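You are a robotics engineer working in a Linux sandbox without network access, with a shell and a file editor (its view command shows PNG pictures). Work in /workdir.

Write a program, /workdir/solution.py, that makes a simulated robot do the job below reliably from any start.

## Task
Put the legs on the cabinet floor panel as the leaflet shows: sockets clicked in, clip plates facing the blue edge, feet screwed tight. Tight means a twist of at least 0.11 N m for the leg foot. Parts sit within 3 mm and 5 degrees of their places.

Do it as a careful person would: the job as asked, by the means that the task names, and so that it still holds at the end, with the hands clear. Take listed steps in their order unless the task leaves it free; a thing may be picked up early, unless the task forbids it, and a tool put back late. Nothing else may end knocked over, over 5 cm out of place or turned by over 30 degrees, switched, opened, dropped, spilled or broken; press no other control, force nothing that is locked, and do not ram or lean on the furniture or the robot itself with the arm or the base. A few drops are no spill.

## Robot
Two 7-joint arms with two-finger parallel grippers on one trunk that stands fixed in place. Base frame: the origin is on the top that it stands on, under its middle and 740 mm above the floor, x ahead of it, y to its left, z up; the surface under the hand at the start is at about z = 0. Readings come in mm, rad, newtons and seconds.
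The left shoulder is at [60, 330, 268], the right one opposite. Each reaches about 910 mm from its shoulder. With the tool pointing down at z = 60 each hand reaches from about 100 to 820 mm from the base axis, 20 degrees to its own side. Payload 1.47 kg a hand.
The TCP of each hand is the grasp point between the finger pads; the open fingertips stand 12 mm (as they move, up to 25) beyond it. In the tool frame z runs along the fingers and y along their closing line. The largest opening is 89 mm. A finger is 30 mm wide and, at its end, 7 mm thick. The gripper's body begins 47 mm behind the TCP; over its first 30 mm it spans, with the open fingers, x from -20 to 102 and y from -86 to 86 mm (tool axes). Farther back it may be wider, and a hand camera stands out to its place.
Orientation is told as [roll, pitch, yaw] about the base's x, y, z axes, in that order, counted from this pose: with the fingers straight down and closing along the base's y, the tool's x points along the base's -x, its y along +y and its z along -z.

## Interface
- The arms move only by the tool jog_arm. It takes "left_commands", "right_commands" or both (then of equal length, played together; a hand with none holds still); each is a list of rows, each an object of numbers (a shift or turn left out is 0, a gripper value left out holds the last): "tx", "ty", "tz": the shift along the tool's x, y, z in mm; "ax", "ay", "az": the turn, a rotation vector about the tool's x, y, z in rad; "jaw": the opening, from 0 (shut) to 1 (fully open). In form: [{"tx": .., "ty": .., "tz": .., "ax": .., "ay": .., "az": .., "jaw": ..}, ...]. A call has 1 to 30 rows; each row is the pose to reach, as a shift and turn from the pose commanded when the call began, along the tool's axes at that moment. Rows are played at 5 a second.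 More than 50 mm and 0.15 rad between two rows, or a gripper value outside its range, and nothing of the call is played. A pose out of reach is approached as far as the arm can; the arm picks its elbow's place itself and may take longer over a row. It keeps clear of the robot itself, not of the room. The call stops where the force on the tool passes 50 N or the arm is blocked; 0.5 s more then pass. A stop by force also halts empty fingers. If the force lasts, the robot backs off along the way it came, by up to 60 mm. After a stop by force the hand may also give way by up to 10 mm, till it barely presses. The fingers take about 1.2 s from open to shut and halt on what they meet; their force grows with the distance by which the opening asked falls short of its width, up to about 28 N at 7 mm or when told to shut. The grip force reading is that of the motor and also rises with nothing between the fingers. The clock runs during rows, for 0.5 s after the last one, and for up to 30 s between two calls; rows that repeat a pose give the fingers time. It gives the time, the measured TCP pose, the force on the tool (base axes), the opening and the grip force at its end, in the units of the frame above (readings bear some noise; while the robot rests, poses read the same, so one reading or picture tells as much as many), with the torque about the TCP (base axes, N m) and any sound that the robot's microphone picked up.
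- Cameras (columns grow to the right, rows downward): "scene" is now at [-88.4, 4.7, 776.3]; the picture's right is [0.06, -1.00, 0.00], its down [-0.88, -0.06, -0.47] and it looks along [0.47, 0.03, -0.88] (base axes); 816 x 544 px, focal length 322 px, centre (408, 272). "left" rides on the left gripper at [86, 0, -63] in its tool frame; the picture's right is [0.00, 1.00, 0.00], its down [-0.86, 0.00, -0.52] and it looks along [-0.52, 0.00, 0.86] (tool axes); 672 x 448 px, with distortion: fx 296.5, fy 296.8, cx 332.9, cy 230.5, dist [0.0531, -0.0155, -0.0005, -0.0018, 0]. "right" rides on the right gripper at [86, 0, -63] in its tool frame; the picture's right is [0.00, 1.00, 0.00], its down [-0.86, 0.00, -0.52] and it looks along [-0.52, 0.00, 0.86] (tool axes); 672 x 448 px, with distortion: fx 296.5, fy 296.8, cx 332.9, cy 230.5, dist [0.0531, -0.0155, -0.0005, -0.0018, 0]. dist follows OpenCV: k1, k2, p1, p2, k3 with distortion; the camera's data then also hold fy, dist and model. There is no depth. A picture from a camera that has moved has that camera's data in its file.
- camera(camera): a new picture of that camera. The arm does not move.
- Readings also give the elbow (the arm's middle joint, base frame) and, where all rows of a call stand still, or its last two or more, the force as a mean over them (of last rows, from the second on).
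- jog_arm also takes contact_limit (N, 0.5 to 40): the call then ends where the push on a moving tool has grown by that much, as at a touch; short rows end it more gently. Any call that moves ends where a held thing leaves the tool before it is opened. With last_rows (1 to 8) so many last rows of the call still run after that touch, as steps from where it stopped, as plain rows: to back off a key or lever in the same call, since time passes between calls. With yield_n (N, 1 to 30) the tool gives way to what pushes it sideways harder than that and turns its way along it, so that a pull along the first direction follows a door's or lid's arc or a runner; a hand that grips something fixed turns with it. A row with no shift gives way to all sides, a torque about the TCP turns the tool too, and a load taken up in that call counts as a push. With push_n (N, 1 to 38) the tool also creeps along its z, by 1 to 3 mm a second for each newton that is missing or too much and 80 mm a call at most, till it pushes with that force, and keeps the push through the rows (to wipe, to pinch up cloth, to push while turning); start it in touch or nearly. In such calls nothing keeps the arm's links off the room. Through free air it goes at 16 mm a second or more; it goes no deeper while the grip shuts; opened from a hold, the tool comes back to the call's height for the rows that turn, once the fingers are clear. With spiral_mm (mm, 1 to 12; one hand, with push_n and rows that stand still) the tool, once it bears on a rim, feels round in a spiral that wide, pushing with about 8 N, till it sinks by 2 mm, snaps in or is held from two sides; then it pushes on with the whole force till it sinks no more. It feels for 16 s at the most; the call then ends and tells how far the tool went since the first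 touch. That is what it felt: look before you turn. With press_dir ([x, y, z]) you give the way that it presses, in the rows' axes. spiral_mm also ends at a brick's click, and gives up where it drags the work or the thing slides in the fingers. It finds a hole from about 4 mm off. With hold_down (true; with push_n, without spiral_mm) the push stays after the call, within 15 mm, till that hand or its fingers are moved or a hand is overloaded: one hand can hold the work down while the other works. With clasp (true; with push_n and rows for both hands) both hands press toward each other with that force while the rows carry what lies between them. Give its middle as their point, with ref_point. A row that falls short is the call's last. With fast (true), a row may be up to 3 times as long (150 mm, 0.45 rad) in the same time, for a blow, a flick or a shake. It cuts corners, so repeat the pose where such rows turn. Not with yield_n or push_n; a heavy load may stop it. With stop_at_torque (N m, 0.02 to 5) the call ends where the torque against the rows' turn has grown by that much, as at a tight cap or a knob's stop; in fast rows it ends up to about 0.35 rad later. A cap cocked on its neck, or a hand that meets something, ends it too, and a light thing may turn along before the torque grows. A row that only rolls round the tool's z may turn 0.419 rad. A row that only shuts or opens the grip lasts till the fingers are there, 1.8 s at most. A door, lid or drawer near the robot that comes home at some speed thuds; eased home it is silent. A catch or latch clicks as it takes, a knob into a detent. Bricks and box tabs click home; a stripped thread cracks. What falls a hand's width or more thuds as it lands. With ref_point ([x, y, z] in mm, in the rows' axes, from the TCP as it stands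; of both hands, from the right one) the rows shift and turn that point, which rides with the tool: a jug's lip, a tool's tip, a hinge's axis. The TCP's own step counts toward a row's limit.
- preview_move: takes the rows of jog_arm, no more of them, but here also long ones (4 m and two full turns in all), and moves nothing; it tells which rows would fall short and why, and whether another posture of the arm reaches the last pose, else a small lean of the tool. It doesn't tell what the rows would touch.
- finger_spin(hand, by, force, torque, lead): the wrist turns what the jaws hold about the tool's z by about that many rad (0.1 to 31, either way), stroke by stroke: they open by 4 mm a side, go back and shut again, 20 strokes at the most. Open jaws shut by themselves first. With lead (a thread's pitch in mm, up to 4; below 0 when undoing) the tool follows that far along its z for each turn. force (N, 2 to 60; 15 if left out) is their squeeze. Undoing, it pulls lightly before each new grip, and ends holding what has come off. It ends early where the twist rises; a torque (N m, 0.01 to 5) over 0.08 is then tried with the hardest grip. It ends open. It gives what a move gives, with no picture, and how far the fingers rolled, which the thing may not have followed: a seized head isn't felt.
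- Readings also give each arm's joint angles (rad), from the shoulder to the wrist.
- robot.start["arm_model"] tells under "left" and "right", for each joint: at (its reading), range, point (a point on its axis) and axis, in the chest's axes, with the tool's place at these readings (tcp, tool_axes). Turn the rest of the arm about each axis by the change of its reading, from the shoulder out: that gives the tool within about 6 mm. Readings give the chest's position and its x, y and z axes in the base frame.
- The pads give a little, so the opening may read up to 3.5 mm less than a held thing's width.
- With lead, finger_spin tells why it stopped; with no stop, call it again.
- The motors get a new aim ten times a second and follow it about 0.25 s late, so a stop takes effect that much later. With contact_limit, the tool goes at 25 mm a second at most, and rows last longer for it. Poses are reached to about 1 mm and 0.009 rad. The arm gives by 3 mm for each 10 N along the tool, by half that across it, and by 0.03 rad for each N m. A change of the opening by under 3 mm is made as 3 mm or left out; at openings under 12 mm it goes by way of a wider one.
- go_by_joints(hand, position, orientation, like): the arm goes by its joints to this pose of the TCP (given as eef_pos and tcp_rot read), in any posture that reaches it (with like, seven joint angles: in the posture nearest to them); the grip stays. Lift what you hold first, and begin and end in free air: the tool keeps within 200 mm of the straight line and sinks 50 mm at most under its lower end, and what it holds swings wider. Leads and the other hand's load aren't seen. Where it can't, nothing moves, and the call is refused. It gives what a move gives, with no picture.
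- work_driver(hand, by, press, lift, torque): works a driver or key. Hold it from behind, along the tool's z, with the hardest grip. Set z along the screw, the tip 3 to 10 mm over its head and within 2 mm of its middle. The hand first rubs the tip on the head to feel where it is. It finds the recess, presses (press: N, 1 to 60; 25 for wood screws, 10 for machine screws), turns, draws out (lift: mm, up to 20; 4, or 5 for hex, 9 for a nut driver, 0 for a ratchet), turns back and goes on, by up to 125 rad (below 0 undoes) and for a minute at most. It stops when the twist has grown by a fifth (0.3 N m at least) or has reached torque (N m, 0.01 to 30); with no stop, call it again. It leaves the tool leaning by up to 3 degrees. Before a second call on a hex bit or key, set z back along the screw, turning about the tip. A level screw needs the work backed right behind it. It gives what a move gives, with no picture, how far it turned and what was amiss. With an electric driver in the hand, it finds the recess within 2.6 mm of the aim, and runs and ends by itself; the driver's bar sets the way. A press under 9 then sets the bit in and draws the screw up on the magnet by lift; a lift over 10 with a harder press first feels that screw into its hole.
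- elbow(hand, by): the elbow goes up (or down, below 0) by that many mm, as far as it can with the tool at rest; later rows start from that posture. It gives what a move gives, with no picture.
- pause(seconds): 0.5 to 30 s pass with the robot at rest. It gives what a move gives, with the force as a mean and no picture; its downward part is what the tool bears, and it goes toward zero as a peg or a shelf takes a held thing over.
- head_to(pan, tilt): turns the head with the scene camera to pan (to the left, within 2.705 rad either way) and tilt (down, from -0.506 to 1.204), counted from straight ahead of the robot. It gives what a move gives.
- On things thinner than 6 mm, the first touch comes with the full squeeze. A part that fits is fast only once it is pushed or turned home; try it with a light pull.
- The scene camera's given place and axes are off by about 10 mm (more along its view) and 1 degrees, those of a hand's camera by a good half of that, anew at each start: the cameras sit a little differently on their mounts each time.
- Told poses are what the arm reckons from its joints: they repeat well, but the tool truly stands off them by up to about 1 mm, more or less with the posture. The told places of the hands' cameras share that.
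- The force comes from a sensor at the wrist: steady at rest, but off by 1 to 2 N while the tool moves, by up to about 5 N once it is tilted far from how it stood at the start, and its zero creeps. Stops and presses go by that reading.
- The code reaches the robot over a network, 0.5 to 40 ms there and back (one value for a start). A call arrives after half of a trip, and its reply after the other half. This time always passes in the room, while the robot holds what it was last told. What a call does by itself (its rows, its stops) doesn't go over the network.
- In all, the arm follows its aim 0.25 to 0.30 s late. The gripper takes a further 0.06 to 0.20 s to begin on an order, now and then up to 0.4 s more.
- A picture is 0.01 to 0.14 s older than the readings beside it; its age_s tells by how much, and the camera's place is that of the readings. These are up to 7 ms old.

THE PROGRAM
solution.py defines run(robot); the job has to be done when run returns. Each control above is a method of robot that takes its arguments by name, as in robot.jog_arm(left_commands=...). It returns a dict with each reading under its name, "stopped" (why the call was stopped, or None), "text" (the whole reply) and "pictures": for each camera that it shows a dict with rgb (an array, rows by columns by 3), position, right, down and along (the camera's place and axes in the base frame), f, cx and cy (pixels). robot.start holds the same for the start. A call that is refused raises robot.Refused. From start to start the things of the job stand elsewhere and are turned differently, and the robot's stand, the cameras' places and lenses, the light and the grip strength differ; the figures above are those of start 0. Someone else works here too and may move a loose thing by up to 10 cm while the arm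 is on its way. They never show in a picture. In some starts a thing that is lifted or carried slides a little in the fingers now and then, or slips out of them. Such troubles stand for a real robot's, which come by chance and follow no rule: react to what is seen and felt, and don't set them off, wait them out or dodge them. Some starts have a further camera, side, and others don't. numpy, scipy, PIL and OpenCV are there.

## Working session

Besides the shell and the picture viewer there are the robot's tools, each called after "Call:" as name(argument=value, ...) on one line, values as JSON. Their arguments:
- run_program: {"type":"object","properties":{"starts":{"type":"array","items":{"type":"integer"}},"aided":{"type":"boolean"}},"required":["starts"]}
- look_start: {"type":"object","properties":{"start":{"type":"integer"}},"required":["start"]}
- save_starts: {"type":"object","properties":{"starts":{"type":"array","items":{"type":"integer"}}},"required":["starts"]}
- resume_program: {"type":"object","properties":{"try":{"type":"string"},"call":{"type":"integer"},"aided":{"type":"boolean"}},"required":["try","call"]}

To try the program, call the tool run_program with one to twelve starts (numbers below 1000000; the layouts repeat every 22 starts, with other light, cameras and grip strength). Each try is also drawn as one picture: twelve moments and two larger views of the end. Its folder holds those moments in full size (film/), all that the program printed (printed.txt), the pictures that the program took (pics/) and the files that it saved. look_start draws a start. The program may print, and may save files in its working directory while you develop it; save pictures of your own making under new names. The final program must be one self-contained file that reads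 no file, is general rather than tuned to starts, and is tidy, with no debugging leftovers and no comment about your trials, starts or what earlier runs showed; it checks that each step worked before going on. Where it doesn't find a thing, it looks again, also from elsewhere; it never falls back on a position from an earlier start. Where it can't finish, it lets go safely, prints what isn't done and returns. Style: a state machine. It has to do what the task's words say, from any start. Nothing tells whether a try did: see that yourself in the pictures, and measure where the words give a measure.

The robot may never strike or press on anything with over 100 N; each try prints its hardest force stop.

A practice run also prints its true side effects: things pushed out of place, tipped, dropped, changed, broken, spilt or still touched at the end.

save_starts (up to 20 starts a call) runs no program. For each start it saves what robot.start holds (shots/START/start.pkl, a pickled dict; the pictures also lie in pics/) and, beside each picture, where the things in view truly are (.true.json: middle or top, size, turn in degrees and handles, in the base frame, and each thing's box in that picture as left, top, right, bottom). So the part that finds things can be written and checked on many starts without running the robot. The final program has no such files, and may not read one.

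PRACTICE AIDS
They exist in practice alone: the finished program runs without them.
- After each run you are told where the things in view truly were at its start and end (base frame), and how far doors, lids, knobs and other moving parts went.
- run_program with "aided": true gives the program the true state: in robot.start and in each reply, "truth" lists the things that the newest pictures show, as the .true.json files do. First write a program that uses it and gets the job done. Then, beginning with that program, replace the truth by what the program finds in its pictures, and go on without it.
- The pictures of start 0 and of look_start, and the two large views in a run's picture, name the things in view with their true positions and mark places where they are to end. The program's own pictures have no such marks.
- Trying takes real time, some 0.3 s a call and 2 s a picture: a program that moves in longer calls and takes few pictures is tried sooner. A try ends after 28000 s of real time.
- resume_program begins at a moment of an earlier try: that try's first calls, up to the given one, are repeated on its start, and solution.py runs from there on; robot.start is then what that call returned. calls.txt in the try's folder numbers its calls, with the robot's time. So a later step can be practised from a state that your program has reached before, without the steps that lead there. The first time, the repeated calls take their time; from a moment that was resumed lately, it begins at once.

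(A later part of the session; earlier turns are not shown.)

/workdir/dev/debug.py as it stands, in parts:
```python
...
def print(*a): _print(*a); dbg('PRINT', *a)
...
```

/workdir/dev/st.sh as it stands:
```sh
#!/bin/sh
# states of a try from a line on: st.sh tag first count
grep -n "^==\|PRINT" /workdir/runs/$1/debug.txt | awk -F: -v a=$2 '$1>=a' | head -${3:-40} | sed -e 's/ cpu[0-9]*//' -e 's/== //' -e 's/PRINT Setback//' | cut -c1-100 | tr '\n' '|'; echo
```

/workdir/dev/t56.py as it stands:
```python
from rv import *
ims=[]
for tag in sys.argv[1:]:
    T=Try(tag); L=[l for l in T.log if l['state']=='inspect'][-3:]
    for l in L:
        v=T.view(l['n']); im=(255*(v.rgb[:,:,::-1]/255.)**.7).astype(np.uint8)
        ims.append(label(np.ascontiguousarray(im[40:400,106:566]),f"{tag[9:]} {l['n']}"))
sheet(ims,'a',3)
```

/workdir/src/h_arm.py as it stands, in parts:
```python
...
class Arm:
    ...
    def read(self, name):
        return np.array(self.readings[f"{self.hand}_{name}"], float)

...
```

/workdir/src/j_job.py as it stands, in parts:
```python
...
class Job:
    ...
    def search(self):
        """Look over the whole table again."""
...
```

Call:
run_program(starts=[145,154,157,163,164,174,180,181,182,183,187,189])

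```text
start 145: the program ran to its end; ended at 1946 s after 1168 calls; force stops 0; side effects: none; picture: runs/039_start145/film.png
truly, at the start (base frame, mm): cabinet leg middle [154.0, 169.0, 52.0], turned 47.0 degrees; toe kick clip middle [72.0, 194.0, 10.0], turned 161.0 degrees; cabinet leg middle [739.0, -106.0, 52.0], turned 106.0 degrees; toe kick clip middle [541.0, -460.0, 10.0], turned -64.0 degrees; cabinet leg middle [209.0, 125.0, 52.0], turned -176.0 degrees; cabinet leg middle [696.0, -298.0, 52.0], turned -148.0 degrees; leg socket middle [129.0, 24.0, 18.0], turned -1.0 degrees; leg foot middle [-40.0, -94.0, 19.0], turned 46.0 degrees; leg socket middle [483.0, -321.0, 18.0], turned 149.0 degrees; leg foot middle [450.0, -415.0, 19.0], turned -131.0 degrees; leg socket middle [47.0, 81.0, 18.0], turned -47.0 degrees; leg foot middle [95.0, -194.0, 19.0], turned 150.0 degrees; leg socket middle [635.0, -238.0, 18.0], turned 56.0 degrees; leg foot middle [574.0, -565.0, 19.0], turned -65.0 degrees; leaflet middle [524.0, 56.0, 133.0], turned -42.0 degrees
truly, at the end (base frame, mm): cabinet leg middle [308.0, 39.0, 78.0], turned 43.0 degrees; toe kick clip middle [380.0, -285.0, 53.0], turned -46.0 degrees; cabinet leg middle [505.0, -159.0, 78.0], turned -48.0 degrees; toe kick clip middle [182.0, -87.0, 53.0], turned -45.0 degrees; cabinet leg middle [187.0, -82.0, 78.0], turned 87.0 degrees; cabinet leg middle [385.0, -280.0, 78.0], turned -77.0 degrees; leg socket middle [506.0, -159.0, 26.0], turned 134.0 degrees; leg foot middle [385.0, -280.0, 125.0], turned -101.0 degrees; leg socket middle [385.0, -279.0, 26.0], turned -78.0 degrees; leg foot middle [308.0, 39.0, 125.0], turned 164.0 degrees; leg socket middle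 [187.0, -81.0, 26.0], turned -93.0 degrees; leg foot middle [505.0, -159.0, 125.0], turned 179.0 degrees; leg socket middle [308.0, 39.0, 26.0], turned -45.0 degrees; leg foot middle [187.0, -82.0, 125.0], turned -41.0 degrees
Setback: the socket slipped out of the fingers
Setback: the leg slipped out of the fingers
Setback: the clip slipped out of the fingers
Setback: the clip slipped out of the fingers
Setback: the foot slipped out of the fingers
All parts are fitted.

start 154: the program ran to its end; ended at 2014 s after 1220 calls; force stops 0; side effects: none; picture: runs/039_start154/film.png
truly, at the start (base frame, mm): cabinet leg middle [295.0, 476.0, 52.0], turned -79.0 degrees; toe kick clip middle [551.0, 410.0, 10.0], turned 154.0 degrees; cabinet leg middle [443.0, -160.0, 52.0], turned -157.0 degrees; toe kick clip middle [394.0, -287.0, 10.0], turned 160.0 degrees; cabinet leg middle [418.0, 347.0, 52.0], turned 95.0 degrees; cabinet leg middle [64.0, -204.0, 52.0], turned 142.0 degrees; leg socket middle [432.0, 455.0, 18.0], turned 167.0 degrees; leg foot middle [162.0, 393.0, 19.0], turned 163.0 degrees; leg socket middle [198.0, -167.0, 18.0], turned -1.0 degrees; leg foot middle [236.0, -417.0, 19.0], turned -14.0 degrees; leg socket middle [185.0, 304.0, 18.0], turned 169.0 degrees; leg foot middle [451.0, 577.0, 19.0], turned -92.0 degrees; leg socket middle [549.0, -232.0, 18.0], turned 60.0 degrees; leg foot middle [502.0, -388.0, 19.0], turned -55.0 degrees; leaflet middle [601.0, 108.0, 133.0], turned -90.0 degrees
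truly, at the end (base frame, mm): cabinet leg middle [275.0, 210.0, 78.0], turned 165.0 degrees; toe kick clip middle [269.0, 210.0, 53.0], turned 92.0 degrees; cabinet leg middle [275.0, -70.0, 78.0], turned -31.0 degrees; toe kick clip middle [268.0, -70.0, 53.0], turned -90.0 degrees; cabinet leg middle [445.0, 210.0, 78.0], turned 161.0 degrees; cabinet leg middle [445.0, -70.0, 78.0], turned 176.0 degrees; leg socket middle [275.0, 210.0, 26.0], turned 77.0 degrees; leg foot middle [445.0, 210.0, 125.0], turned -67.0 degrees; leg socket middle [445.0, -70.0, 26.0], turned 88.0 degrees; leg foot middle [445.0, -70.0, 125.0], turned 163.0 degrees; leg socket middle [445.0, 210.0, 26.0], turned 73.0 degrees; leg foot middle [275.0, 210.0, 125.0], turned -30.0 degrees; leg socket middle [275.0, -70.0, 26.0], turned 151.0 degrees; leg foot middle [275.0, -70.0, 125.0], turned 3.0 degrees
Setback: the socket slipped out of the fingers
Setback: the leg slipped out of the fingers
Setback: the clip slipped out of the fingers
Setback: the foot slipped out of the fingers
All parts are fitted.

start 157: the program ran to its end; ended at 1759 s after 1011 calls; force stops 0; side effects: none; picture: runs/039_start157/film.png
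truly, at the start (base frame, mm): cabinet leg middle [447.0, 366.0, 52.0], turned -28.0 degrees; toe kick clip middle [370.0, 448.0, 10.0], turned 100.0 degrees; cabinet leg middle [318.0, -149.0, 53.0], turned 166.0 degrees; toe kick clip middle [378.0, -358.0, 10.0], turned -177.0 degrees; cabinet leg middle [517.0, 434.0, 52.0], turned 148.0 degrees; cabinet leg middle [352.0, -212.0, 52.0], turned 122.0 degrees; leg socket middle [331.0, 348.0, 18.0], turned 80.0 degrees; leg foot middle [195.0, 148.0, 19.0], turned -117.0 degrees; leg socket middle [258.0, -321.0, 18.0], turned 55.0 degrees; leg foot middle [186.0, -115.0, 19.0], turned 81.0 degrees; leg socket middle [492.0, 570.0, 18.0], turned 15.0 degrees; leg foot middle [194.0, 339.0, 19.0], turned 80.0 degrees; leg socket middle [527.0, -189.0, 18.0], turned -175.0 degrees; leg foot middle [169.0, -391.0, 19.0], turned 169.0 degrees; leaflet middle [610.0, 97.0, 133.0], turned -87.0 degrees
truly, at the end (base frame, mm): cabinet leg middle [275.0, -70.0, 78.0], turned 143.0 degrees; toe kick clip middle [269.0, 210.0, 53.0], turned -89.0 degrees; cabinet leg middle [445.0, -70.0, 78.0], turned -101.0 degrees; toe kick clip middle [269.0, -69.0, 53.0], turned -91.0 degrees; cabinet leg middle [445.0, 210.0, 78.0], turned 14.0 degrees; cabinet leg middle [275.0, 210.0, 78.0], turned 96.0 degrees; leg socket middle [445.0, -70.0, 26.0], turned 171.0 degrees; leg foot middle [445.0, -70.0, 125.0], turned 1.0 degrees; leg socket middle [275.0, -70.0, 26.0], turned 145.0 degrees; leg foot middle [275.0, -70.0, 125.0], turned 138.0 degrees; leg socket middle [445.0, 210.0, 26.0], turned -164.0 degrees; leg foot middle [445.0, 210.0, 125.0], turned -57.0 degrees; leg socket middle [275.0, 210.0, 26.0], turned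 -82.0 degrees; leg foot middle [275.0, 210.0, 125.0], turned -152.0 degrees
Setback: the socket slipped out of the fingers
Setback: the leg slipped out of the fingers
Setback: the leg slipped out of the fingers
Setback: the clip slipped out of the fingers
Setback: the clip slipped out of the fingers
Setback: the foot slipped out of the fingers
All parts are fitted.

start 163: the program ran to its end; ended at 520 s after 363 calls; force stops 0; side effects: none; picture: runs/039_start163/film.png
truly, at the start (base frame, mm): cabinet leg middle [198.0, 393.0, 52.0], turned -123.0 degrees; toe kick clip middle [33.0, 100.0, 10.0], turned 111.0 degrees; cabinet leg middle [351.0, -199.0, 53.0], turned 75.0 degrees; toe kick clip middle [243.0, -236.0, 10.0], turned 66.0 degrees; cabinet leg middle [251.0, 252.0, 52.0], turned 171.0 degrees; cabinet leg middle [365.0, -457.0, 52.0], turned -69.0 degrees; leg socket middle [406.0, 269.0, 18.0], turned -64.0 degrees; leg foot middle [242.0, 484.0, 19.0], turned -122.0 degrees; leg foot middle [11.0, -175.0, 19.0], turned -79.0 degrees; leg socket middle [505.0, 492.0, 18.0], turned 138.0 degrees; leg foot middle [67.0, 197.0, 19.0], turned -131.0 degrees; leg socket middle [453.0, -301.0, 18.0], turned -110.0 degrees; leg foot middle [372.0, -346.0, 19.0], turned 91.0 degrees; leaflet middle [570.0, 19.0, 133.0], turned -87.0 degrees
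truly, at the end (base frame, mm): cabinet leg middle [198.0, 393.0, 52.0], turned -123.0 degrees; toe kick clip middle [33.0, 100.0, 10.0], turned 111.0 degrees; cabinet leg middle [351.0, -199.0, 53.0], turned 75.0 degrees; toe kick clip middle [243.0, -236.0, 10.0], turned 66.0 degrees; cabinet leg middle [251.0, 252.0, 52.0], turned 171.0 degrees; cabinet leg middle [365.0, -457.0, 52.0], turned -69.0 degrees; leg socket middle [395.0, 160.0, 26.0], turned -153.0 degrees; leg foot middle [242.0, 484.0, 19.0], turned -122.0 degrees; leg socket middle [406.0, -107.0, 37.0], turned -91.0 degrees; leg foot middle [11.0, -175.0, 19.0], turned -79.0 degrees; leg socket middle [225.0, 160.0, 26.0], turned 49.0 degrees; leg foot middle [67.0, 197.0, 19.0], turned -131.0 degrees; leg socket middle [225.0, -120.0, 26.0], turned -21.0 degrees; leg foot middle [372.0, -346.0, 19.0], turned 91.0 degrees
Setback: the socket slipped out of the fingers
Not done: socket 4, leg 1, leg 2, leg 3, leg 4, clip 1, clip 2, foot 1, foot 2, foot 3, foot 4

start 164: the program ran to its end; ended at 2136 s after 1306 calls; force stops 0; side effects: none; picture: runs/039_start164/film.png
truly, at the start (base frame, mm): cabinet leg middle [479.0, 289.0, 52.0], turned 28.0 degrees; toe kick clip middle [447.0, 419.0, 10.0], turned -119.0 degrees; cabinet leg middle [553.0, -209.0, 52.0], turned -60.0 degrees; toe kick clip middle [200.0, -284.0, 10.0], turned 20.0 degrees; cabinet leg middle [556.0, 350.0, 52.0], turned 142.0 degrees; cabinet leg middle [284.0, -168.0, 52.0], turned -94.0 degrees; leg socket middle [429.0, 551.0, 18.0], turned 109.0 degrees; leg foot middle [636.0, 502.0, 19.0], turned -99.0 degrees; leg socket middle [551.0, -296.0, 18.0], turned -34.0 degrees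; leg foot middle [311.0, -293.0, 19.0], turned 96.0 degrees; leg foot middle [285.0, 359.0, 19.0], turned -45.0 degrees; leg socket middle [456.0, -430.0, 18.0], turned -97.0 degrees; leg foot middle [305.0, -410.0, 19.0], turned 20.0 degrees; leaflet middle [629.0, 70.0, 133.0], turned -90.0 degrees
truly, at the end (base frame, mm): cabinet leg middle [275.0, -70.0, 78.0], turned 82.0 degrees; toe kick clip middle [268.0, 210.0, 53.0], turned -90.0 degrees; cabinet leg middle [445.0, 210.0, 78.0], turned -144.0 degrees; toe kick clip middle [268.0, -70.0, 53.0], turned -92.0 degrees; cabinet leg middle [445.0, -70.0, 78.0], turned -36.0 degrees; cabinet leg middle [275.0, 210.0, 78.0], turned 155.0 degrees; leg socket middle [275.0, 210.0, 26.0], turned -23.0 degrees; leg foot middle [275.0, 210.0, 125.0], turned 167.0 degrees; leg socket middle [445.0, -70.0, 26.0], turned 56.0 degrees; leg foot middle [445.0, -70.0, 125.0], turned -160.0 degrees; leg socket middle [445.0, 210.0, 26.0], turned 128.0 degrees; leg foot middle [445.0, 210.0, 125.0], turned -167.0 degrees; leg socket middle [275.0, -70.0, 26.0], turned -6.0 degrees; leg foot middle [275.0, -70.0, 125.0], turned 63.0 degrees
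Setback: the socket slipped out of the fingers
Setback: the leg slipped out of the fingers
Setback: the clip slipped out of the fingers
Setback: the foot slipped out of the fingers
All parts are fitted.

start 174: the program ran to its end; ended at 788 s after 570 calls; force stops 0; side effects: legs leg0 on the floor; picture: runs/039_start174/film.png
truly, at the start (base frame, mm): cabinet leg middle [440.0, 358.0, 52.0], turned -129.0 degrees; toe kick clip middle [90.0, 125.0, 10.0], turned -141.0 degrees; cabinet leg middle [485.0, -347.0, 52.0], turned -89.0 degrees; toe kick clip middle [595.0, -290.0, 10.0], turned 165.0 degrees; cabinet leg middle [473.0, 252.0, 52.0], turned 48.0 degrees; cabinet leg middle [649.0, -428.0, 52.0], turned -139.0 degrees; leg socket middle [204.0, 354.0, 18.0], turned -44.0 degrees; leg foot middle [337.0, 429.0, 19.0], turned 136.0 degrees; leg socket middle [372.0, -457.0, 18.0], turned 35.0 degrees; leg foot middle [464.0, -264.0, 19.0], turned -145.0 degrees; leg socket middle [383.0, 274.0, 18.0], turned 173.0 degrees; leg foot middle [271.0, 221.0, 19.0], turned 58.0 degrees; leg socket middle [208.0, -426.0, 18.0], turned -47.0 degrees; leg foot middle [304.0, -268.0, 19.0], turned -34.0 degrees; leaflet middle [630.0, -25.0, 133.0], turned -89.0 degrees
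truly, at the end (base frame, mm): toe kick clip middle [90.0, 125.0, 10.0], turned -141.0 degrees; cabinet leg middle [275.0, -170.0, 78.0], turned -28.0 degrees; toe kick clip middle [595.0, -290.0, 10.0], turned 165.0 degrees; cabinet leg middle [276.0, 110.0, 78.0], turned 28.0 degrees; cabinet leg middle [445.0, -170.0, 78.0], turned -8.0 degrees; leg socket middle [445.0, 110.0, 26.0], turned 165.0 degrees; leg foot middle [337.0, 429.0, 19.0], turned 136.0 degrees; leg socket middle [275.0, -170.0, 26.0], turned 61.0 degrees; leg foot middle [464.0, -264.0, 19.0], turned -145.0 degrees; leg socket middle [445.0, -170.0, 26.0], turned -98.0 degrees; leg foot middle [271.0, 221.0, 19.0], turned 58.0 degrees; leg socket middle [275.0, 110.0, 26.0], turned 28.0 degrees; leg foot middle [304.0, -268.0, 19.0], turned -34.0 degrees
Setback: the socket slipped out of the fingers
Setback: the leg slipped out of the fingers
Not done: leg 3, clip 1, clip 2, foot 1, foot 2, foot 3, foot 4

start 180: the program ran to its end; ended at 2161 s after 1297 calls; force stops 0; side effects: none; picture: runs/039_start180/film.png
truly, at the start (base frame, mm): cabinet leg middle [367.0, 271.0, 52.0], turned -121.0 degrees; toe kick clip middle [336.0, 466.0, 10.0], turned -141.0 degrees; cabinet leg middle [397.0, -464.0, 52.0], turned 175.0 degrees; toe kick clip middle [291.0, -284.0, 10.0], turned -164.0 degrees; cabinet leg middle [305.0, 339.0, 52.0], turned -41.0 degrees; cabinet leg middle [509.0, -455.0, 52.0], turned -110.0 degrees; leg socket middle [119.0, -8.0, 18.0], turned 58.0 degrees; leg foot middle [407.0, 379.0, 19.0], turned -91.0 degrees; leg socket middle [435.0, -264.0, 18.0], turned 67.0 degrees; leg socket middle [250.0, 215.0, 18.0], turned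 15.0 degrees; leg foot middle [613.0, 293.0, 19.0], turned -84.0 degrees; leg socket middle [361.0, -375.0, 18.0], turned -160.0 degrees; leg foot middle [169.0, -212.0, 19.0], turned 50.0 degrees; leaflet middle [605.0, -55.0, 133.0], turned -91.0 degrees
truly, at the end (base frame, mm): cabinet leg middle [275.0, 110.0, 78.0], turned 180.0 degrees; toe kick clip middle [267.0, 110.0, 53.0], turned -89.0 degrees; cabinet leg middle [445.0, -170.0, 78.0], turned -139.0 degrees; toe kick clip middle [268.0, -170.0, 53.0], turned 90.0 degrees; cabinet leg middle [445.0, 110.0, 78.0], turned -115.0 degrees; cabinet leg middle [275.0, -170.0, 78.0], turned -35.0 degrees; leg socket middle [275.0, -170.0, 26.0], turned 57.0 degrees; leg foot middle [445.0, 110.0, 125.0], turned 147.0 degrees; leg socket middle [445.0, 110.0, 26.0], turned -113.0 degrees; leg foot middle [445.0, -170.0, 125.0], turned -19.0 degrees; leg socket middle [445.0, -170.0, 26.0], turned 132.0 degrees; leg foot middle [275.0, 110.0, 125.0], turned -129.0 degrees; leg socket middle [275.0, 110.0, 26.0], turned 180.0 degrees; leg foot middle [275.0, -170.0, 125.0], turned -102.0 degrees
Setback: the socket slipped out of the fingers
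Setback: the socket slipped out of the fingers
Setback: the leg slipped out of the fingers
Setback: the leg slipped out of the fingers
Setback: the clip slipped out of the fingers
Setback: the foot slipped out of the fingers
All parts are fitted.

start 181: the program ran to its end; ended at 1931 s after 1225 calls; force stops 0; side effects: legs foot3 on the floor; picture: runs/039_start181/film.png
truly, at the start (base frame, mm): cabinet leg middle [195.0, 339.0, 52.0], turned 54.0 degrees; cabinet leg middle [478.0, -230.0, 52.0], turned -157.0 degrees; toe kick clip middle [167.0, -157.0, 10.0], turned 79.0 degrees; cabinet leg middle [367.0, 521.0, 52.0], turned 100.0 degrees; cabinet leg middle [482.0, -305.0, 52.0], turned 124.0 degrees; leg socket middle [90.0, 68.0, 18.0], turned -177.0 degrees; leg foot middle [433.0, 438.0, 19.0], turned 43.0 degrees; leg socket middle [284.0, -183.0, 18.0], turned 139.0 degrees; leg foot middle [266.0, -393.0, 19.0], turned 99.0 degrees; leg socket middle [548.0, 434.0, 18.0], turned 153.0 degrees; leg foot middle [276.0, 418.0, 19.0], turned -46.0 degrees; leg socket middle [383.0, -177.0, 18.0], turned 150.0 degrees; leg foot middle [603.0, -178.0, 19.0], turned 133.0 degrees; leaflet middle [574.0, 128.0, 133.0], turned -87.0 degrees
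truly, at the end (base frame, mm): cabinet leg middle [395.0, 260.0, 78.0], turned -119.0 degrees; toe kick clip middle [219.0, 260.0, 53.0], turned -89.0 degrees; cabinet leg middle [225.0, -20.0, 78.0], turned -180.0 degrees; toe kick clip middle [218.0, -20.0, 53.0], turned -89.0 degrees; cabinet leg middle [225.0, 260.0, 78.0], turned 4.0 degrees; cabinet leg middle [395.0, -20.0, 78.0], turned -119.0 degrees; leg socket middle [225.0, -20.0, 26.0], turned -178.0 degrees; leg foot middle [395.0, 260.0, 125.0], turned -94.0 degrees; leg socket middle [225.0, 260.0, 26.0], turned 96.0 degrees; leg foot middle [225.0, -20.0, 125.0], turned 172.0 degrees; leg socket middle [395.0, 260.0, 26.0], turned 63.0 degrees; leg foot middle [225.0, 260.0, 125.0], turned -124.0 degrees; leg socket middle [395.0, -20.0, 26.0], turned -119.0 degrees
Setback: the socket slipped out of the fingers
Setback: the leg slipped out of the fingers
Setback: the clip slipped out of the fingers
Setback: the foot slipped out of the fingers
Not done: foot 4

start 182: the program ran to its end; ended at 729 s after 518 calls; force stops 0; side effects: legs socket1 on the floor; picture: runs/039_start182/film.png
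truly, at the start (base frame, mm): cabinet leg middle [372.0, 326.0, 52.0], turned -124.0 degrees; toe kick clip middle [142.0, 255.0, 10.0], turned 71.0 degrees; cabinet leg middle [323.0, -265.0, 52.0], turned 77.0 degrees; cabinet leg middle [570.0, 281.0, 52.0], turned -157.0 degrees; cabinet leg middle [530.0, -510.0, 52.0], turned -51.0 degrees; leg socket middle [483.0, 258.0, 18.0], turned -148.0 degrees; leg foot middle [367.0, 455.0, 19.0], turned 71.0 degrees; leg socket middle [419.0, -377.0, 18.0], turned 164.0 degrees; leg foot middle [290.0, -471.0, 19.0], turned -77.0 degrees; leg socket middle [97.0, 106.0, 18.0], turned 136.0 degrees; leg foot middle [270.0, 191.0, 19.0], turned -149.0 degrees; leg socket middle [384.0, -556.0, 18.0], turned -132.0 degrees; leg foot middle [248.0, -287.0, 19.0], turned -19.0 degrees; leaflet middle [614.0, -41.0, 133.0], turned -87.0 degrees
truly, at the end (base frame, mm): cabinet leg middle [372.0, 326.0, 52.0], turned -124.0 degrees; toe kick clip middle [142.0, 255.0, 10.0], turned 71.0 degrees; cabinet leg middle [323.0, -265.0, 52.0], turned 77.0 degrees; toe kick clip middle [250.0, -363.0, 10.0], turned -88.0 degrees; cabinet leg middle [570.0, 281.0, 52.0], turned -157.0 degrees; cabinet leg middle [530.0, -510.0, 52.0], turned -51.0 degrees; leg socket middle [275.0, 110.0, 26.0], turned -148.0 degrees; leg foot middle [367.0, 455.0, 19.0], turned 71.0 degrees; leg foot middle [290.0, -471.0, 19.0], turned -77.0 degrees; leg socket middle [445.0, -170.0, 26.0], turned -176.0 degrees; leg foot middle [270.0, 191.0, 19.0], turned -149.0 degrees; leg socket middle [275.0, -170.0, 26.0], turned -42.0 degrees; leg foot middle [248.0, -287.0, 19.0], turned -19.0 degrees
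Setback: the socket slipped out of the fingers
Setback: the socket slipped out of the fingers
Setback: the socket slipped out of the fingers
Not done: socket 3, leg 1, leg 2, leg 3, leg 4, clip 1, clip 2, foot 1, foot 2, foot 3, foot 4

start 183: the program ran to its end; ended at 2092 s after 1206 calls; force stops 0; side effects: none; picture: runs/039_start183/film.png
truly, at the start (base frame, mm): cabinet leg middle [520.0, 398.0, 52.0], turned -94.0 degrees; toe kick clip middle [637.0, 418.0, 10.0], turned 129.0 degrees; cabinet leg middle [455.0, -351.0, 52.0], turned 34.0 degrees; toe kick clip middle [79.0, -231.0, 10.0], turned 143.0 degrees; cabinet leg middle [416.0, 450.0, 52.0], turned -150.0 degrees; cabinet leg middle [614.0, -319.0, 52.0], turned 69.0 degrees; leg socket middle [190.0, 275.0, 18.0], turned 7.0 degrees; leg foot middle [98.0, 34.0, 19.0], turned -85.0 degrees; leg socket middle [303.0, -182.0, 18.0], turned -36.0 degrees; leg foot middle [204.0, -248.0, 19.0], turned 25.0 degrees; leg socket middle [329.0, 571.0, 18.0], turned -139.0 degrees; leg foot middle [322.0, 452.0, 19.0], turned 143.0 degrees; leg socket middle [514.0, -182.0, 18.0], turned -20.0 degrees; leg foot middle [343.0, -293.0, 19.0], turned 52.0 degrees; leaflet middle [615.0, 88.0, 133.0], turned -92.0 degrees
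truly, at the end (base frame, mm): cabinet leg middle [275.0, 210.0, 78.0], turned -139.0 degrees; toe kick clip middle [269.0, 210.0, 53.0], turned -89.0 degrees; cabinet leg middle [445.0, -70.0, 78.0], turned -99.0 degrees; toe kick clip middle [269.0, -69.0, 53.0], turned -90.0 degrees; cabinet leg middle [445.0, 210.0, 78.0], turned 40.0 degrees; cabinet leg middle [275.0, -70.0, 78.0], turned 144.0 degrees; leg socket middle [445.0, -70.0, 26.0], turned 83.0 degrees; leg foot middle [275.0, -70.0, 125.0], turned 154.0 degrees; leg socket middle [275.0, -70.0, 26.0], turned -36.0 degrees; leg foot middle [445.0, 210.0, 125.0], turned -96.0 degrees; leg socket middle [445.0, 210.0, 26.0], turned 41.0 degrees; leg foot middle [275.0, 210.0, 125.0], turned 66.0 degrees; leg socket middle [275.0, 210.0, 26.0], turned 43.0 degrees; leg foot middle [445.0, -70.0, 125.0], turned 151.0 degrees
Setback: the socket slipped out of the fingers
Setback: the socket slipped out of the fingers
Setback: the leg slipped out of the fingers
Setback: the clip slipped out of the fingers
Setback: the foot slipped out of the fingers
All parts are fitted.

start 187: the program ran to its end; ended at 1828 s after 1201 calls; force stops 0; side effects: none; picture: runs/039_start187/film.png
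truly, at the start (base frame, mm): cabinet leg middle [383.0, 615.0, 52.0], turned 101.0 degrees; toe kick clip middle [165.0, 398.0, 10.0], turned 128.0 degrees; cabinet leg middle [324.0, -237.0, 52.0], turned -45.0 degrees; toe kick clip middle [55.0, -132.0, 10.0], turned 94.0 degrees; cabinet leg middle [182.0, 552.0, 52.0], turned 80.0 degrees; cabinet leg middle [53.0, -204.0, 52.0], turned -85.0 degrees; leg socket middle [292.0, 568.0, 18.0], turned -23.0 degrees; leg foot middle [53.0, 228.0, 19.0], turned -119.0 degrees; leg socket middle [231.0, -320.0, 18.0], turned -106.0 degrees; leg foot middle [144.0, -68.0, 19.0], turned -55.0 degrees; leg socket middle [540.0, 462.0, 18.0], turned -110.0 degrees; leg foot middle [72.0, 432.0, 19.0], turned 33.0 degrees; leg socket middle [240.0, -168.0, 18.0], turned -82.0 degrees; leg foot middle [411.0, -185.0, 19.0], turned -70.0 degrees; leaflet middle [525.0, 131.0, 133.0], turned -93.0 degrees
truly, at the end (base frame, mm): cabinet leg middle [175.0, 30.0, 78.0], turned 98.0 degrees; toe kick clip middle [260.0, 371.0, 49.0], turned -40.0 degrees; cabinet leg middle [345.0, 30.0, 78.0], turned 70.0 degrees; toe kick clip middle [168.0, 29.0, 53.0], turned -91.0 degrees; cabinet leg middle [345.0, 310.0, 78.0], turned -117.0 degrees; cabinet leg middle [175.0, 310.0, 78.0], turned 163.0 degrees; leg socket middle [345.0, 310.0, 26.0], turned -28.0 degrees; leg foot middle [53.0, 228.0, 19.0], turned -119.0 degrees; leg socket middle [175.0, 310.0, 26.0], turned -106.0 degrees; leg foot middle [127.0, -115.0, 19.0], turned -28.0 degrees; leg socket middle [345.0, 30.0, 26.0], turned -110.0 degrees; leg foot middle [72.0, 432.0, 19.0], turned 33.0 degrees; leg socket middle [175.0, 30.0, 26.0], turned -82.0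 degrees; leg foot middle [411.0, -185.0, 19.0], turned -70.0 degrees
Setback: the socket slipped out of the fingers
Setback: go_by_joints was refused: it found no way there; nothing moved
Setback: go_by_joints was refused: it found no way there; nothing moved
Setback: go_by_joints was refused: it found no way there; nothing moved
Setback: the leg slipped out of the fingers
Setback: go_by_joints was refused: it found no way there; nothing moved
Setback: go_by_joints was refused: it found no way there; nothing moved
Setback: the fingers met something on their way to the clip
Setback: the clip slipped out of the fingers
Not done: clip 1, foot 1, foot 2, foot 3, foot 4

start 189: the program ran to its end; ended at 1012 s after 662 calls; force stops 0; side effects: legs leg3 on the floor; picture: runs/039_start189/film.png
truly, at the start (base frame, mm): cabinet leg middle [154.0, 169.0, 52.0], turned 47.0 degrees; toe kick clip middle [72.0, 194.0, 10.0], turned 161.0 degrees; cabinet leg middle [739.0, -106.0, 52.0], turned 106.0 degrees; toe kick clip middle [541.0, -460.0, 10.0], turned -64.0 degrees; cabinet leg middle [209.0, 125.0, 52.0], turned -176.0 degrees; cabinet leg middle [696.0, -298.0, 52.0], turned -148.0 degrees; leg socket middle [129.0, 24.0, 18.0], turned -1.0 degrees; leg foot middle [-40.0, -94.0, 19.0], turned 46.0 degrees; leg socket middle [483.0, -321.0, 18.0], turned 149.0 degrees; leg foot middle [450.0, -415.0, 19.0], turned -131.0 degrees; leg socket middle [47.0, 81.0, 18.0], turned -47.0 degrees; leg foot middle [95.0, -194.0, 19.0], turned 150.0 degrees; leg socket middle [635.0, -238.0, 18.0], turned 56.0 degrees; leg foot middle [574.0, -565.0, 19.0], turned -65.0 degrees; leaflet middle [524.0, 56.0, 133.0], turned -42.0 degrees
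truly, at the end (base frame, mm): cabinet leg middle [307.0, 39.0, 78.0], turned 88.0 degrees; toe kick clip middle [72.0, 194.0, 10.0], turned 161.0 degrees; cabinet leg middle [385.0, -279.0, 78.0], turned -81.0 degrees; toe kick clip middle [541.0, -460.0, 10.0], turned -64.0 degrees; cabinet leg middle [187.0, -81.0, 78.0], turned 44.0 degrees; cabinet leg middle [284.0, -864.0, -721.0], turned 124.0 degrees; leg socket middle [187.0, -81.0, 26.0], turned -46.0 degrees; leg foot middle [-40.0, -94.0, 19.0], turned 46.0 degrees; leg socket middle [506.0, -159.0, 26.0], turned 9.0 degrees; leg foot middle [455.0, -416.0, 19.0], turned -128.0 degrees; leg socket middle [308.0, 39.0, 26.0], turned 177.0 degrees; leg foot middle [95.0, -194.0, 19.0], turned 150.0 degrees; leg socket middle [385.0, -279.0, 26.0], turned 101.0 degrees; leg foot middle [574.0, -565.0, 19.0], turned -65.0 degrees
Setback: the socket slipped out of the fingers
Setback: the leg slipped out of the fingers
Not done: leg 4, clip 1, clip 2, foot 1, foot 2, foot 3, foot 4
```

```bash
cd /workdir/dev; cat > t101.py <<'EOF'
import glob,re,ast,sys
for d in sorted(glob.glob('/workdir/runs/0*')):
    try: L=open(d+'/debug.txt').read().split('\n')
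    except: continue
    for i,l in enumerate(L):
        m=re.search(r'the (\w+) slipped out',l)
        if not m: continue
        inj=any('injected' in x for x in L[max(0,i-6):i])
        if inj != (sys.argv[1]=='inj'): continue
        calls=[x for x in L[:i] if re.match(r'   \d+ t\d',x)]
        f=lambda x: ' '.join(x.split()[1:4])+' '+str([round(float(v)) for v in re.search(r'\[([-\d. ]+)\]',x).group(1).split()])
        st=[x for x in L[:i] if x.startswith('==')][-1].split()[1]
        k=m.group(1)[0]
        before=(['  loose []']+[x for x in L[:i] if x.startswith('  loose')])[-1]; b=ast.literal_eval(before[8:])
        new=None
        for x in [x for x in L[i:] if x.startswith('  loose')][:5]:
            a=ast.literal_eval(x[8:]); c=[p for p in a if p[0]==k and '?' not in p and not any(abs(p[1]-q[1])+abs(p[2]-q[2])<15 for q in b)]
            if c: new=c[0]; break
        p=[float(v) for v in re.search(r'\[([-\d. ]+)\]',calls[-1]).group(1).split()]
        print(d[14:].replace('start',''),m.group(1),st,f(calls[-2]),'>',f(calls[-1]),'->',new and (round(((new[1]-p[0])**2+(new[2]-p[1])**2)**.5),*new[4:]))
EOF
python3 t101.py nat
```

```text
026_101 clip aim t656 l jog1 [347, -121, 180] > t658 l go_ [370, -200, 206] -> None
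026_102 socket aim t245 l go_ [394, -20, 191] > t246 l jog3 [395, -20, 182] -> None
026_103 clip aim t825 r jog5 [358, -30, 155] > t826 r go_ [315, -120, 210] -> None
027_6 leg pick t125 l jog5 [571, 282, 286] > t126 l go_ [571, 282, 286] -> None
027_6 leg pick t142 l jog7 [157, 257, 52] > t143 l jog1 [157, 257, 52] -> None
027_7 clip pick t106 l jog6 [629, 414, 136] > t108 l jog7 [629, 414, 307] -> None
027_7 clip pick t120 l jog16 [520, 399, 75] > t122 l jog1 [520, 399, 76] -> None
028_12 socket aim t185 l jog3 [519, 451, 197] > t186 l go_ [468, 312, 219] -> (99, 't108')
028_8 socket put_down t295 l jog3 [313, 18, 169] > t300 l go_ [390, 40, 192] -> (146, 't179')
028_9 socket pick t337 r jog1 [157, -487, 44] > t338 r jog5 [179, -500, 140] -> (91, 't179')
029_18 socket aim t140 r jog5 [162, -139, 245] > t143 r go_ [243, 184, 179] -> (99, 't179')
029_33 socket pick t328 r jog1 [236, -321, 45] > t330 r jog6 [260, -321, 135] -> None
032_18 socket put_down t270 l jog1 [362, 170, 258] > t277 l jog5 [361, 170, 368] -> (10,)
032_18 leg pick t810 r jog1 [329, 374, 72] > t811 r jog5 [354, 347, 161] -> (26,)
032_21 socket put_down t452 l jog1 [311, 18, 206] > t455 l go_ [358, 45, 171] -> (154, 't163')
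032_21 socket aim t660 l jog1 [364, 63, 186] > t660 l go_ [365, 63, 186] -> (67, 't179')
033_113 socket aim t205 l jog3 [492, 572, 196] > t209 l go_ [447, 210, 191] -> (13, 't23')
033_116 leg pick t314 l jog1 [323, -267, 75] > t315 l jog5 [324, -266, 174] -> (11,)
033_18 socket aim t332 l jog1 [258, 123, 186] > t334 l go_ [326, 2, 203] -> (25, 't108')
036_116 leg aim t350 l jog5 [571, 280, 175] > t351 l jog7 [535, 223, 272] -> (97, 't90')
036_116 leg put_down t732 r jog6 [443, -170, 211] > t735 r go_ [359, -31, 194] -> (28, 't90')
037_137 clip aim t533 r jog1 [113, -131, 257] > t534 r go_ [101, -85, 270] -> (97,)
037_137 clip put_down t614 l jog3 [334, 97, 149] > t616 l jog4 [324, 104, 115] -> (28,)
037_138 socket aim t237 l go_ [445, 110, 191] > t238 l jog3 [446, 110, 170] -> None
037_144 leg pick t474 r jog1 [310, 20, 94] > t476 r jog5 [309, 19, 181] -> None
037_144 clip pick t569 l jog1 [352, 375, 36] > t571 l jog6 [352, 374, 137] -> (368, 't90')
037_145 socket aim t242 r jog1 [129, 24, 167] > t246 r go_ [455, -101, 188] -> (44,)
037_145 leg pick t508 l jog1 [346, -121, 93] > t509 l jog5 [346, -120, 193] -> (12,)
037_145 clip put_down t724 l jog5 [116, 178, 121] > t726 l go_ [157, 134, 159] -> (42, 't90')
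037_147 socket pick t133 r jog1 [468, -371, 41] > t135 r jog6 [468, -371, 143] -> None
037_147 leg aim t488 r jog5 [357, -28, 195] > t489 r go_ [358, -28, 194] -> (26, 't90')
037_147 leg aim t549 r jog5 [359, -28, 194] > t551 r go_ [402, -82, 194] -> (56, 't90')
037_147 clip put_down t797 r go_ [374, -42, 157] > t801 r jog4 [374, -42, 83] -> (38,)
037_150 socket aim t233 r jog5 [260, 121, 161] > t235 r jog4 [328, 61, 201] -> (33,)
037_150 socket aim t376 l jog1 [261, 121, 186] > t378 l go_ [299, 29, 213] -> (94,)
038_144 socket aim t341 l jog1 [309, 19, 185] > t344 l go_ [370, 103, 189] -> (10,)
038_144 leg pick t558 r jog1 [89, -187, 74] > t560 r jog5 [95, -163, 170] -> (33, 't78')
038_144 foot pick t1957 l jog1 [313, 26, 55] > t1958 l jog5 [345, 46, 146] -> (58, 't180')
038_145 leg put_down t672 l jog4 [247, 92, 208] > t675 l go_ [364, -142, 215] -> (42, 't90')
038_157 leg pick t494 l jog1 [611, 445, 32] > t495 l jog6 [609, 447, 126] -> (129, 't90')
038_157 leg pick t559 l jog1 [447, 364, 75] > t561 l jog5 [447, 364, 175] -> (54, 't90')
038_163 leg put_down t703 l go_ [353, -7, 140] > t705 l jog11 [339, -30, 126] -> (81, 't90')
038_163 leg put_down t884 r jog1 [377, 55, 155] > t889 r jog15 [339, -36, 145] -> (57, 't90')
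038_163 leg pick t960 l jog1 [394, 67, 56] > t962 l jog5 [423, 106, 139] -> (122, 't90')
038_171 socket put_down t340 l jog1 [463, 146, 181] > t342 l go_ [387, 79, 181] -> (310, 't108')
038_171 clip aim t756 l jog5 [276, 515, 136] > t760 l go_ [326, 396, 169] -> (80,)
038_173 clip put_down t1054 r jog4 [413, 8, 197] > t1056 r go_ [402, 26, 183] -> (92,)
039_145 clip put_down t842 l jog5 [118, 178, 122] > t844 l go_ [233, 44, 206] -> (174,)
039_157 leg pick t356 l jog1 [448, 365, 75] > t357 l jog5 [447, 365, 176] -> None
039_157 leg aim t499 l jog1 [446, 357, 255] > t501 l go_ [382, 40, 232] -> (39,)
039_157 clip pick t711 l jog1 [454, 413, 36] > t713 l jog5 [454, 412, 136] -> (26,)
039_180 socket insert t379 r jog4 [276, 110, 135] > t381 r jog3 [276, 110, 94] -> None
039_180 leg aim t536 r jog1 [396, -465, 200] > t539 r go_ [454, -230, 215] -> (199, 't90')
039_182 socket aim t146 r jog4 [184, 75, 182] > t150 r go_ [443, -165, 190] -> (71, 't106')
039_182 socket pick t343 r jog1 [358, -37, 60] > t344 r jog5 [358, -38, 160] -> None
039_183 socket aim t220 r jog1 [352, -41, 186] > t224 r go_ [433, -64, 190] -> (4,)
```

```bash
cd /workdir/dev; ./st.sh 039_start163 47 70 | cut -c1-2500; grep -n "loose" ../runs/039_start163/debug.txt | tail -3 | cut -c1-420; ./st.sh 039_start187 700 90 | cut -c1-3000; grep -n "loose" ../runs/039_start187/debug.txt | tail -2 | cut -c1-420; python3 t56.py 039_start163 039_start187
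```

```text
47:choose|49:pick right socket [405.9, 269.1, 0.0] hole 1 lean 0 room 17 op 60|58:choose|60:pick right socket [453.0, -300.9, 0.0] hole 1 lean 0 room 17 op 60|78:aim|85:insert|89:click|92:let_go|97:check|101:choose|105:pick left socket [504.8, 492.3, 0.0] hole 0 lean 0 room 17 op 60|121:aim|128:insert|132:click|135:let_go|140:check|144:choose|146:pick left socket [484.0, 321.3, 0.0] hole 2 lean 0 room 17 op 60|161:aim|168:insert|175:click|178:let_go|183:check|187:choose|191:pick right socket [149.3, -482.6, 0.0] hole None lean 20 room 17 op 60|205:put_down|216:choose|218:pick right socket [309.9, 20.1, 19.0] hole 3 lean 0 room 17 op 60|230:aim|233:PRINT injected drop socket [352.5, -35.9, 188.6]|237:: the socket slipped out of the fingers|238:recover|242:search|265:choose|267:inspect|279:choose|281:search|304:choose|306:search|327:choose|329:search|350:choose|352:search|373:choose|375:search|396:choose|398:search|419:choose|421:search|442:choose|444:search|445:finish|446:PRINT Not done: socket 4, leg 1, leg 2, leg 3, leg 4, clip 1, clip 2, foot 1, foot 2, foot 3, fo|
397:  loose [('f', 242.0, 484.0, 1.0), ('l', 198.0, 393.0, 0.9), ('l', 251.0, 251.0, 1.0), ('f', 67.0, 197.0, 1.0), ('c', 236.0, -234.0, 0.9), ('f', 12.0, -175.0, 1.0), ('l', 351.0, -201.0, 0.9), ('c', 26.0, 98.0, 1.0), ('f', 372.0, -345.0, 0.9), ('l', 367.0, -456.0, 0.8), ('s', 407.0, -107.0, 0.8)]
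420:  loose [('f', 242.0, 484.0, 1.0), ('l', 198.0, 394.0, 0.9), ('l', 251.0, 251.0, 1.0), ('f', 67.0, 197.0, 1.0), ('c', 236.0, -234.0, 0.9), ('f', 12.0, -175.0, 1.0), ('l', 351.0, -200.0, 0.9), ('c', 26.0, 98.0, 1.0), ('f', 372.0, -345.0, 0.9), ('l', 367.0, -456.0, 0.8), ('s', 407.0, -107.0, 0.8)]
443:  loose [('f', 242.0, 484.0, 1.0), ('l', 198.0, 394.0, 0.9), ('l', 251.0, 251.0, 1.0), ('f', 67.0, 197.0, 1.0), ('c', 236.0, -234.0, 0.9), ('f', 12.0, -175.0, 1.0), ('l', 351.0, -200.0, 0.9), ('c', 26.0, 98.0, 1.0), ('f', 372.0, -345.0, 0.9), ('l', 367.0, -456.0, 0.8), ('s', 407.0, -107.0, 0.8)]
707:let_go|712:check|716:choose|718:pick left leg [322.1, -238.5, 0.0] hole 3 lean 0 room 17 op 52|731:aim|737:insert|745:let_go|749:check|753:choose|755:pick left clip [47.5, -133.3, 0.0] hole 1 lean 0 room 16 op 62|771:aim|778:insert|785:let_go|788:check|792:trim|804:check|808:choose|810:pick left clip [159.5, 394.8, 0.0] hole None lean 40 room 5 op 55|821:: the fingers met something on their way to the clip|822:recover|827:choose|829:inspect|840:choose|842:shove|848:choose|850:inspect|861:choose|863:pick left clip [199.7, 468.0, -0.4] hole None lean 20 room 17 op 62|878:put_down|888:choose|890:pick left clip [260.0, 170.0, 19.0] hole 0 lean 30 room 16 op 62|895:choose|897:pick left clip [262.1, 169.1, 19.0] hole None lean 0 room 17 op 62|911:put_down|920:choose|922:pick left clip [260.0, 170.0, 19.0] hole 0 lean 30 room 16 op 62|927:choose|929:pick left clip [262.4, 168.8, 19.0] hole None lean 0 room 17 op 62|941:put_down|949:choose|951:pick left clip [260.0, 170.0, 19.0] hole 0 lean 30 room 16 op 62|956:choose|958:pick left clip [261.6, 168.4, 19.0] hole None lean 0 room 17 op 62|971:put_down|979:choose|981:pick left clip [260.0, 170.0, 19.0] hole 0 lean 30 room 16 op 62|986:choose|988:pick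 left clip [262.7, 168.0, 19.0] hole None lean 0 room 17 op 62|1000:put_down|1008:choose|1010:pick left clip [260.0, 170.0, 19.0] hole 0 lean 30 room 16 op 62|1015:choose|1017:pick left clip [261.7, 168.7, 19.0] hole None lean 0 room 17 op 62|1029:put_down|1037:choose|1039:pick left clip [260.0, 170.0, 19.0] hole 0 lean 30 room 16 op 62|1044:choose|1046:pick left clip [261.7, 169.3, 19.0] hole None lean 0 room 17 op 62|1058:put_down|1066:choose|1068:pick left clip [260.0, 170.0, 19.0] hole 0 lean 30 room 16 op 62|1073:choose|1075:pick left clip [262.7, 168.8, 19.0] hole None lean 0 room 17 op 62|1087:put_down|1095:choose|1097:pick left clip [260.0, 170.0, 19.0] hole 0 lean 30 room 16 op 62|1102:choose|1104:pick left clip [261.8, 168.7, 19.0] hole None lean 0 room 17 op 62|1116:put_down|1124:choose|1126:pick left clip [260.0, 170.0, 19.0] hole 0 lean 30 room 16 op 62|1131:choose|1133:pick left clip [262.0, 168.2, 19.0] hole None lean 0 room 17 op 62|1146:put_down|1155:choose|1157:pick left clip [260.0, 170.0, 19.0] hole 0 lean 30 room 16 op 62|1162:choose|1164:pick left clip [262.0, 168.7, 19.0] hole None lean 0 room 17 op 62|1176:put_down|1184:choose|1186:pick left clip [260.0, 170.0, 19.0] hole 0 lean 30 room 16 op 62|1191:choose|1193:pick left clip [262.1, 168.6, 19.0] hole None lean 0 room 17 op 62|1205:put_down|1213:choose|1215:pick left clip [260.0, 170.0, 19.0] hole 0 lean 30 room 16 op 62|1220:choose|1222:pick left clip [261.6, 168.9, 19.0] hole None lean 0 room 17 op 62|1235:put_down|1243:choose|
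1556:  loose [('f', 72.0, 432.0, 0.9), ('f', 412.0, -185.0, 0.9), ('f', 53.0, 228.0, 0.9), ('f', 129.0, -115.0, 0.9)]
1580:  loose [('f', 72.0, 432.0, 0.9), ('f', 412.0, -185.0, 0.9), ('f', 53.0, 228.0, 0.9), ('f', 129.0, -115.0, 0.9)]
```

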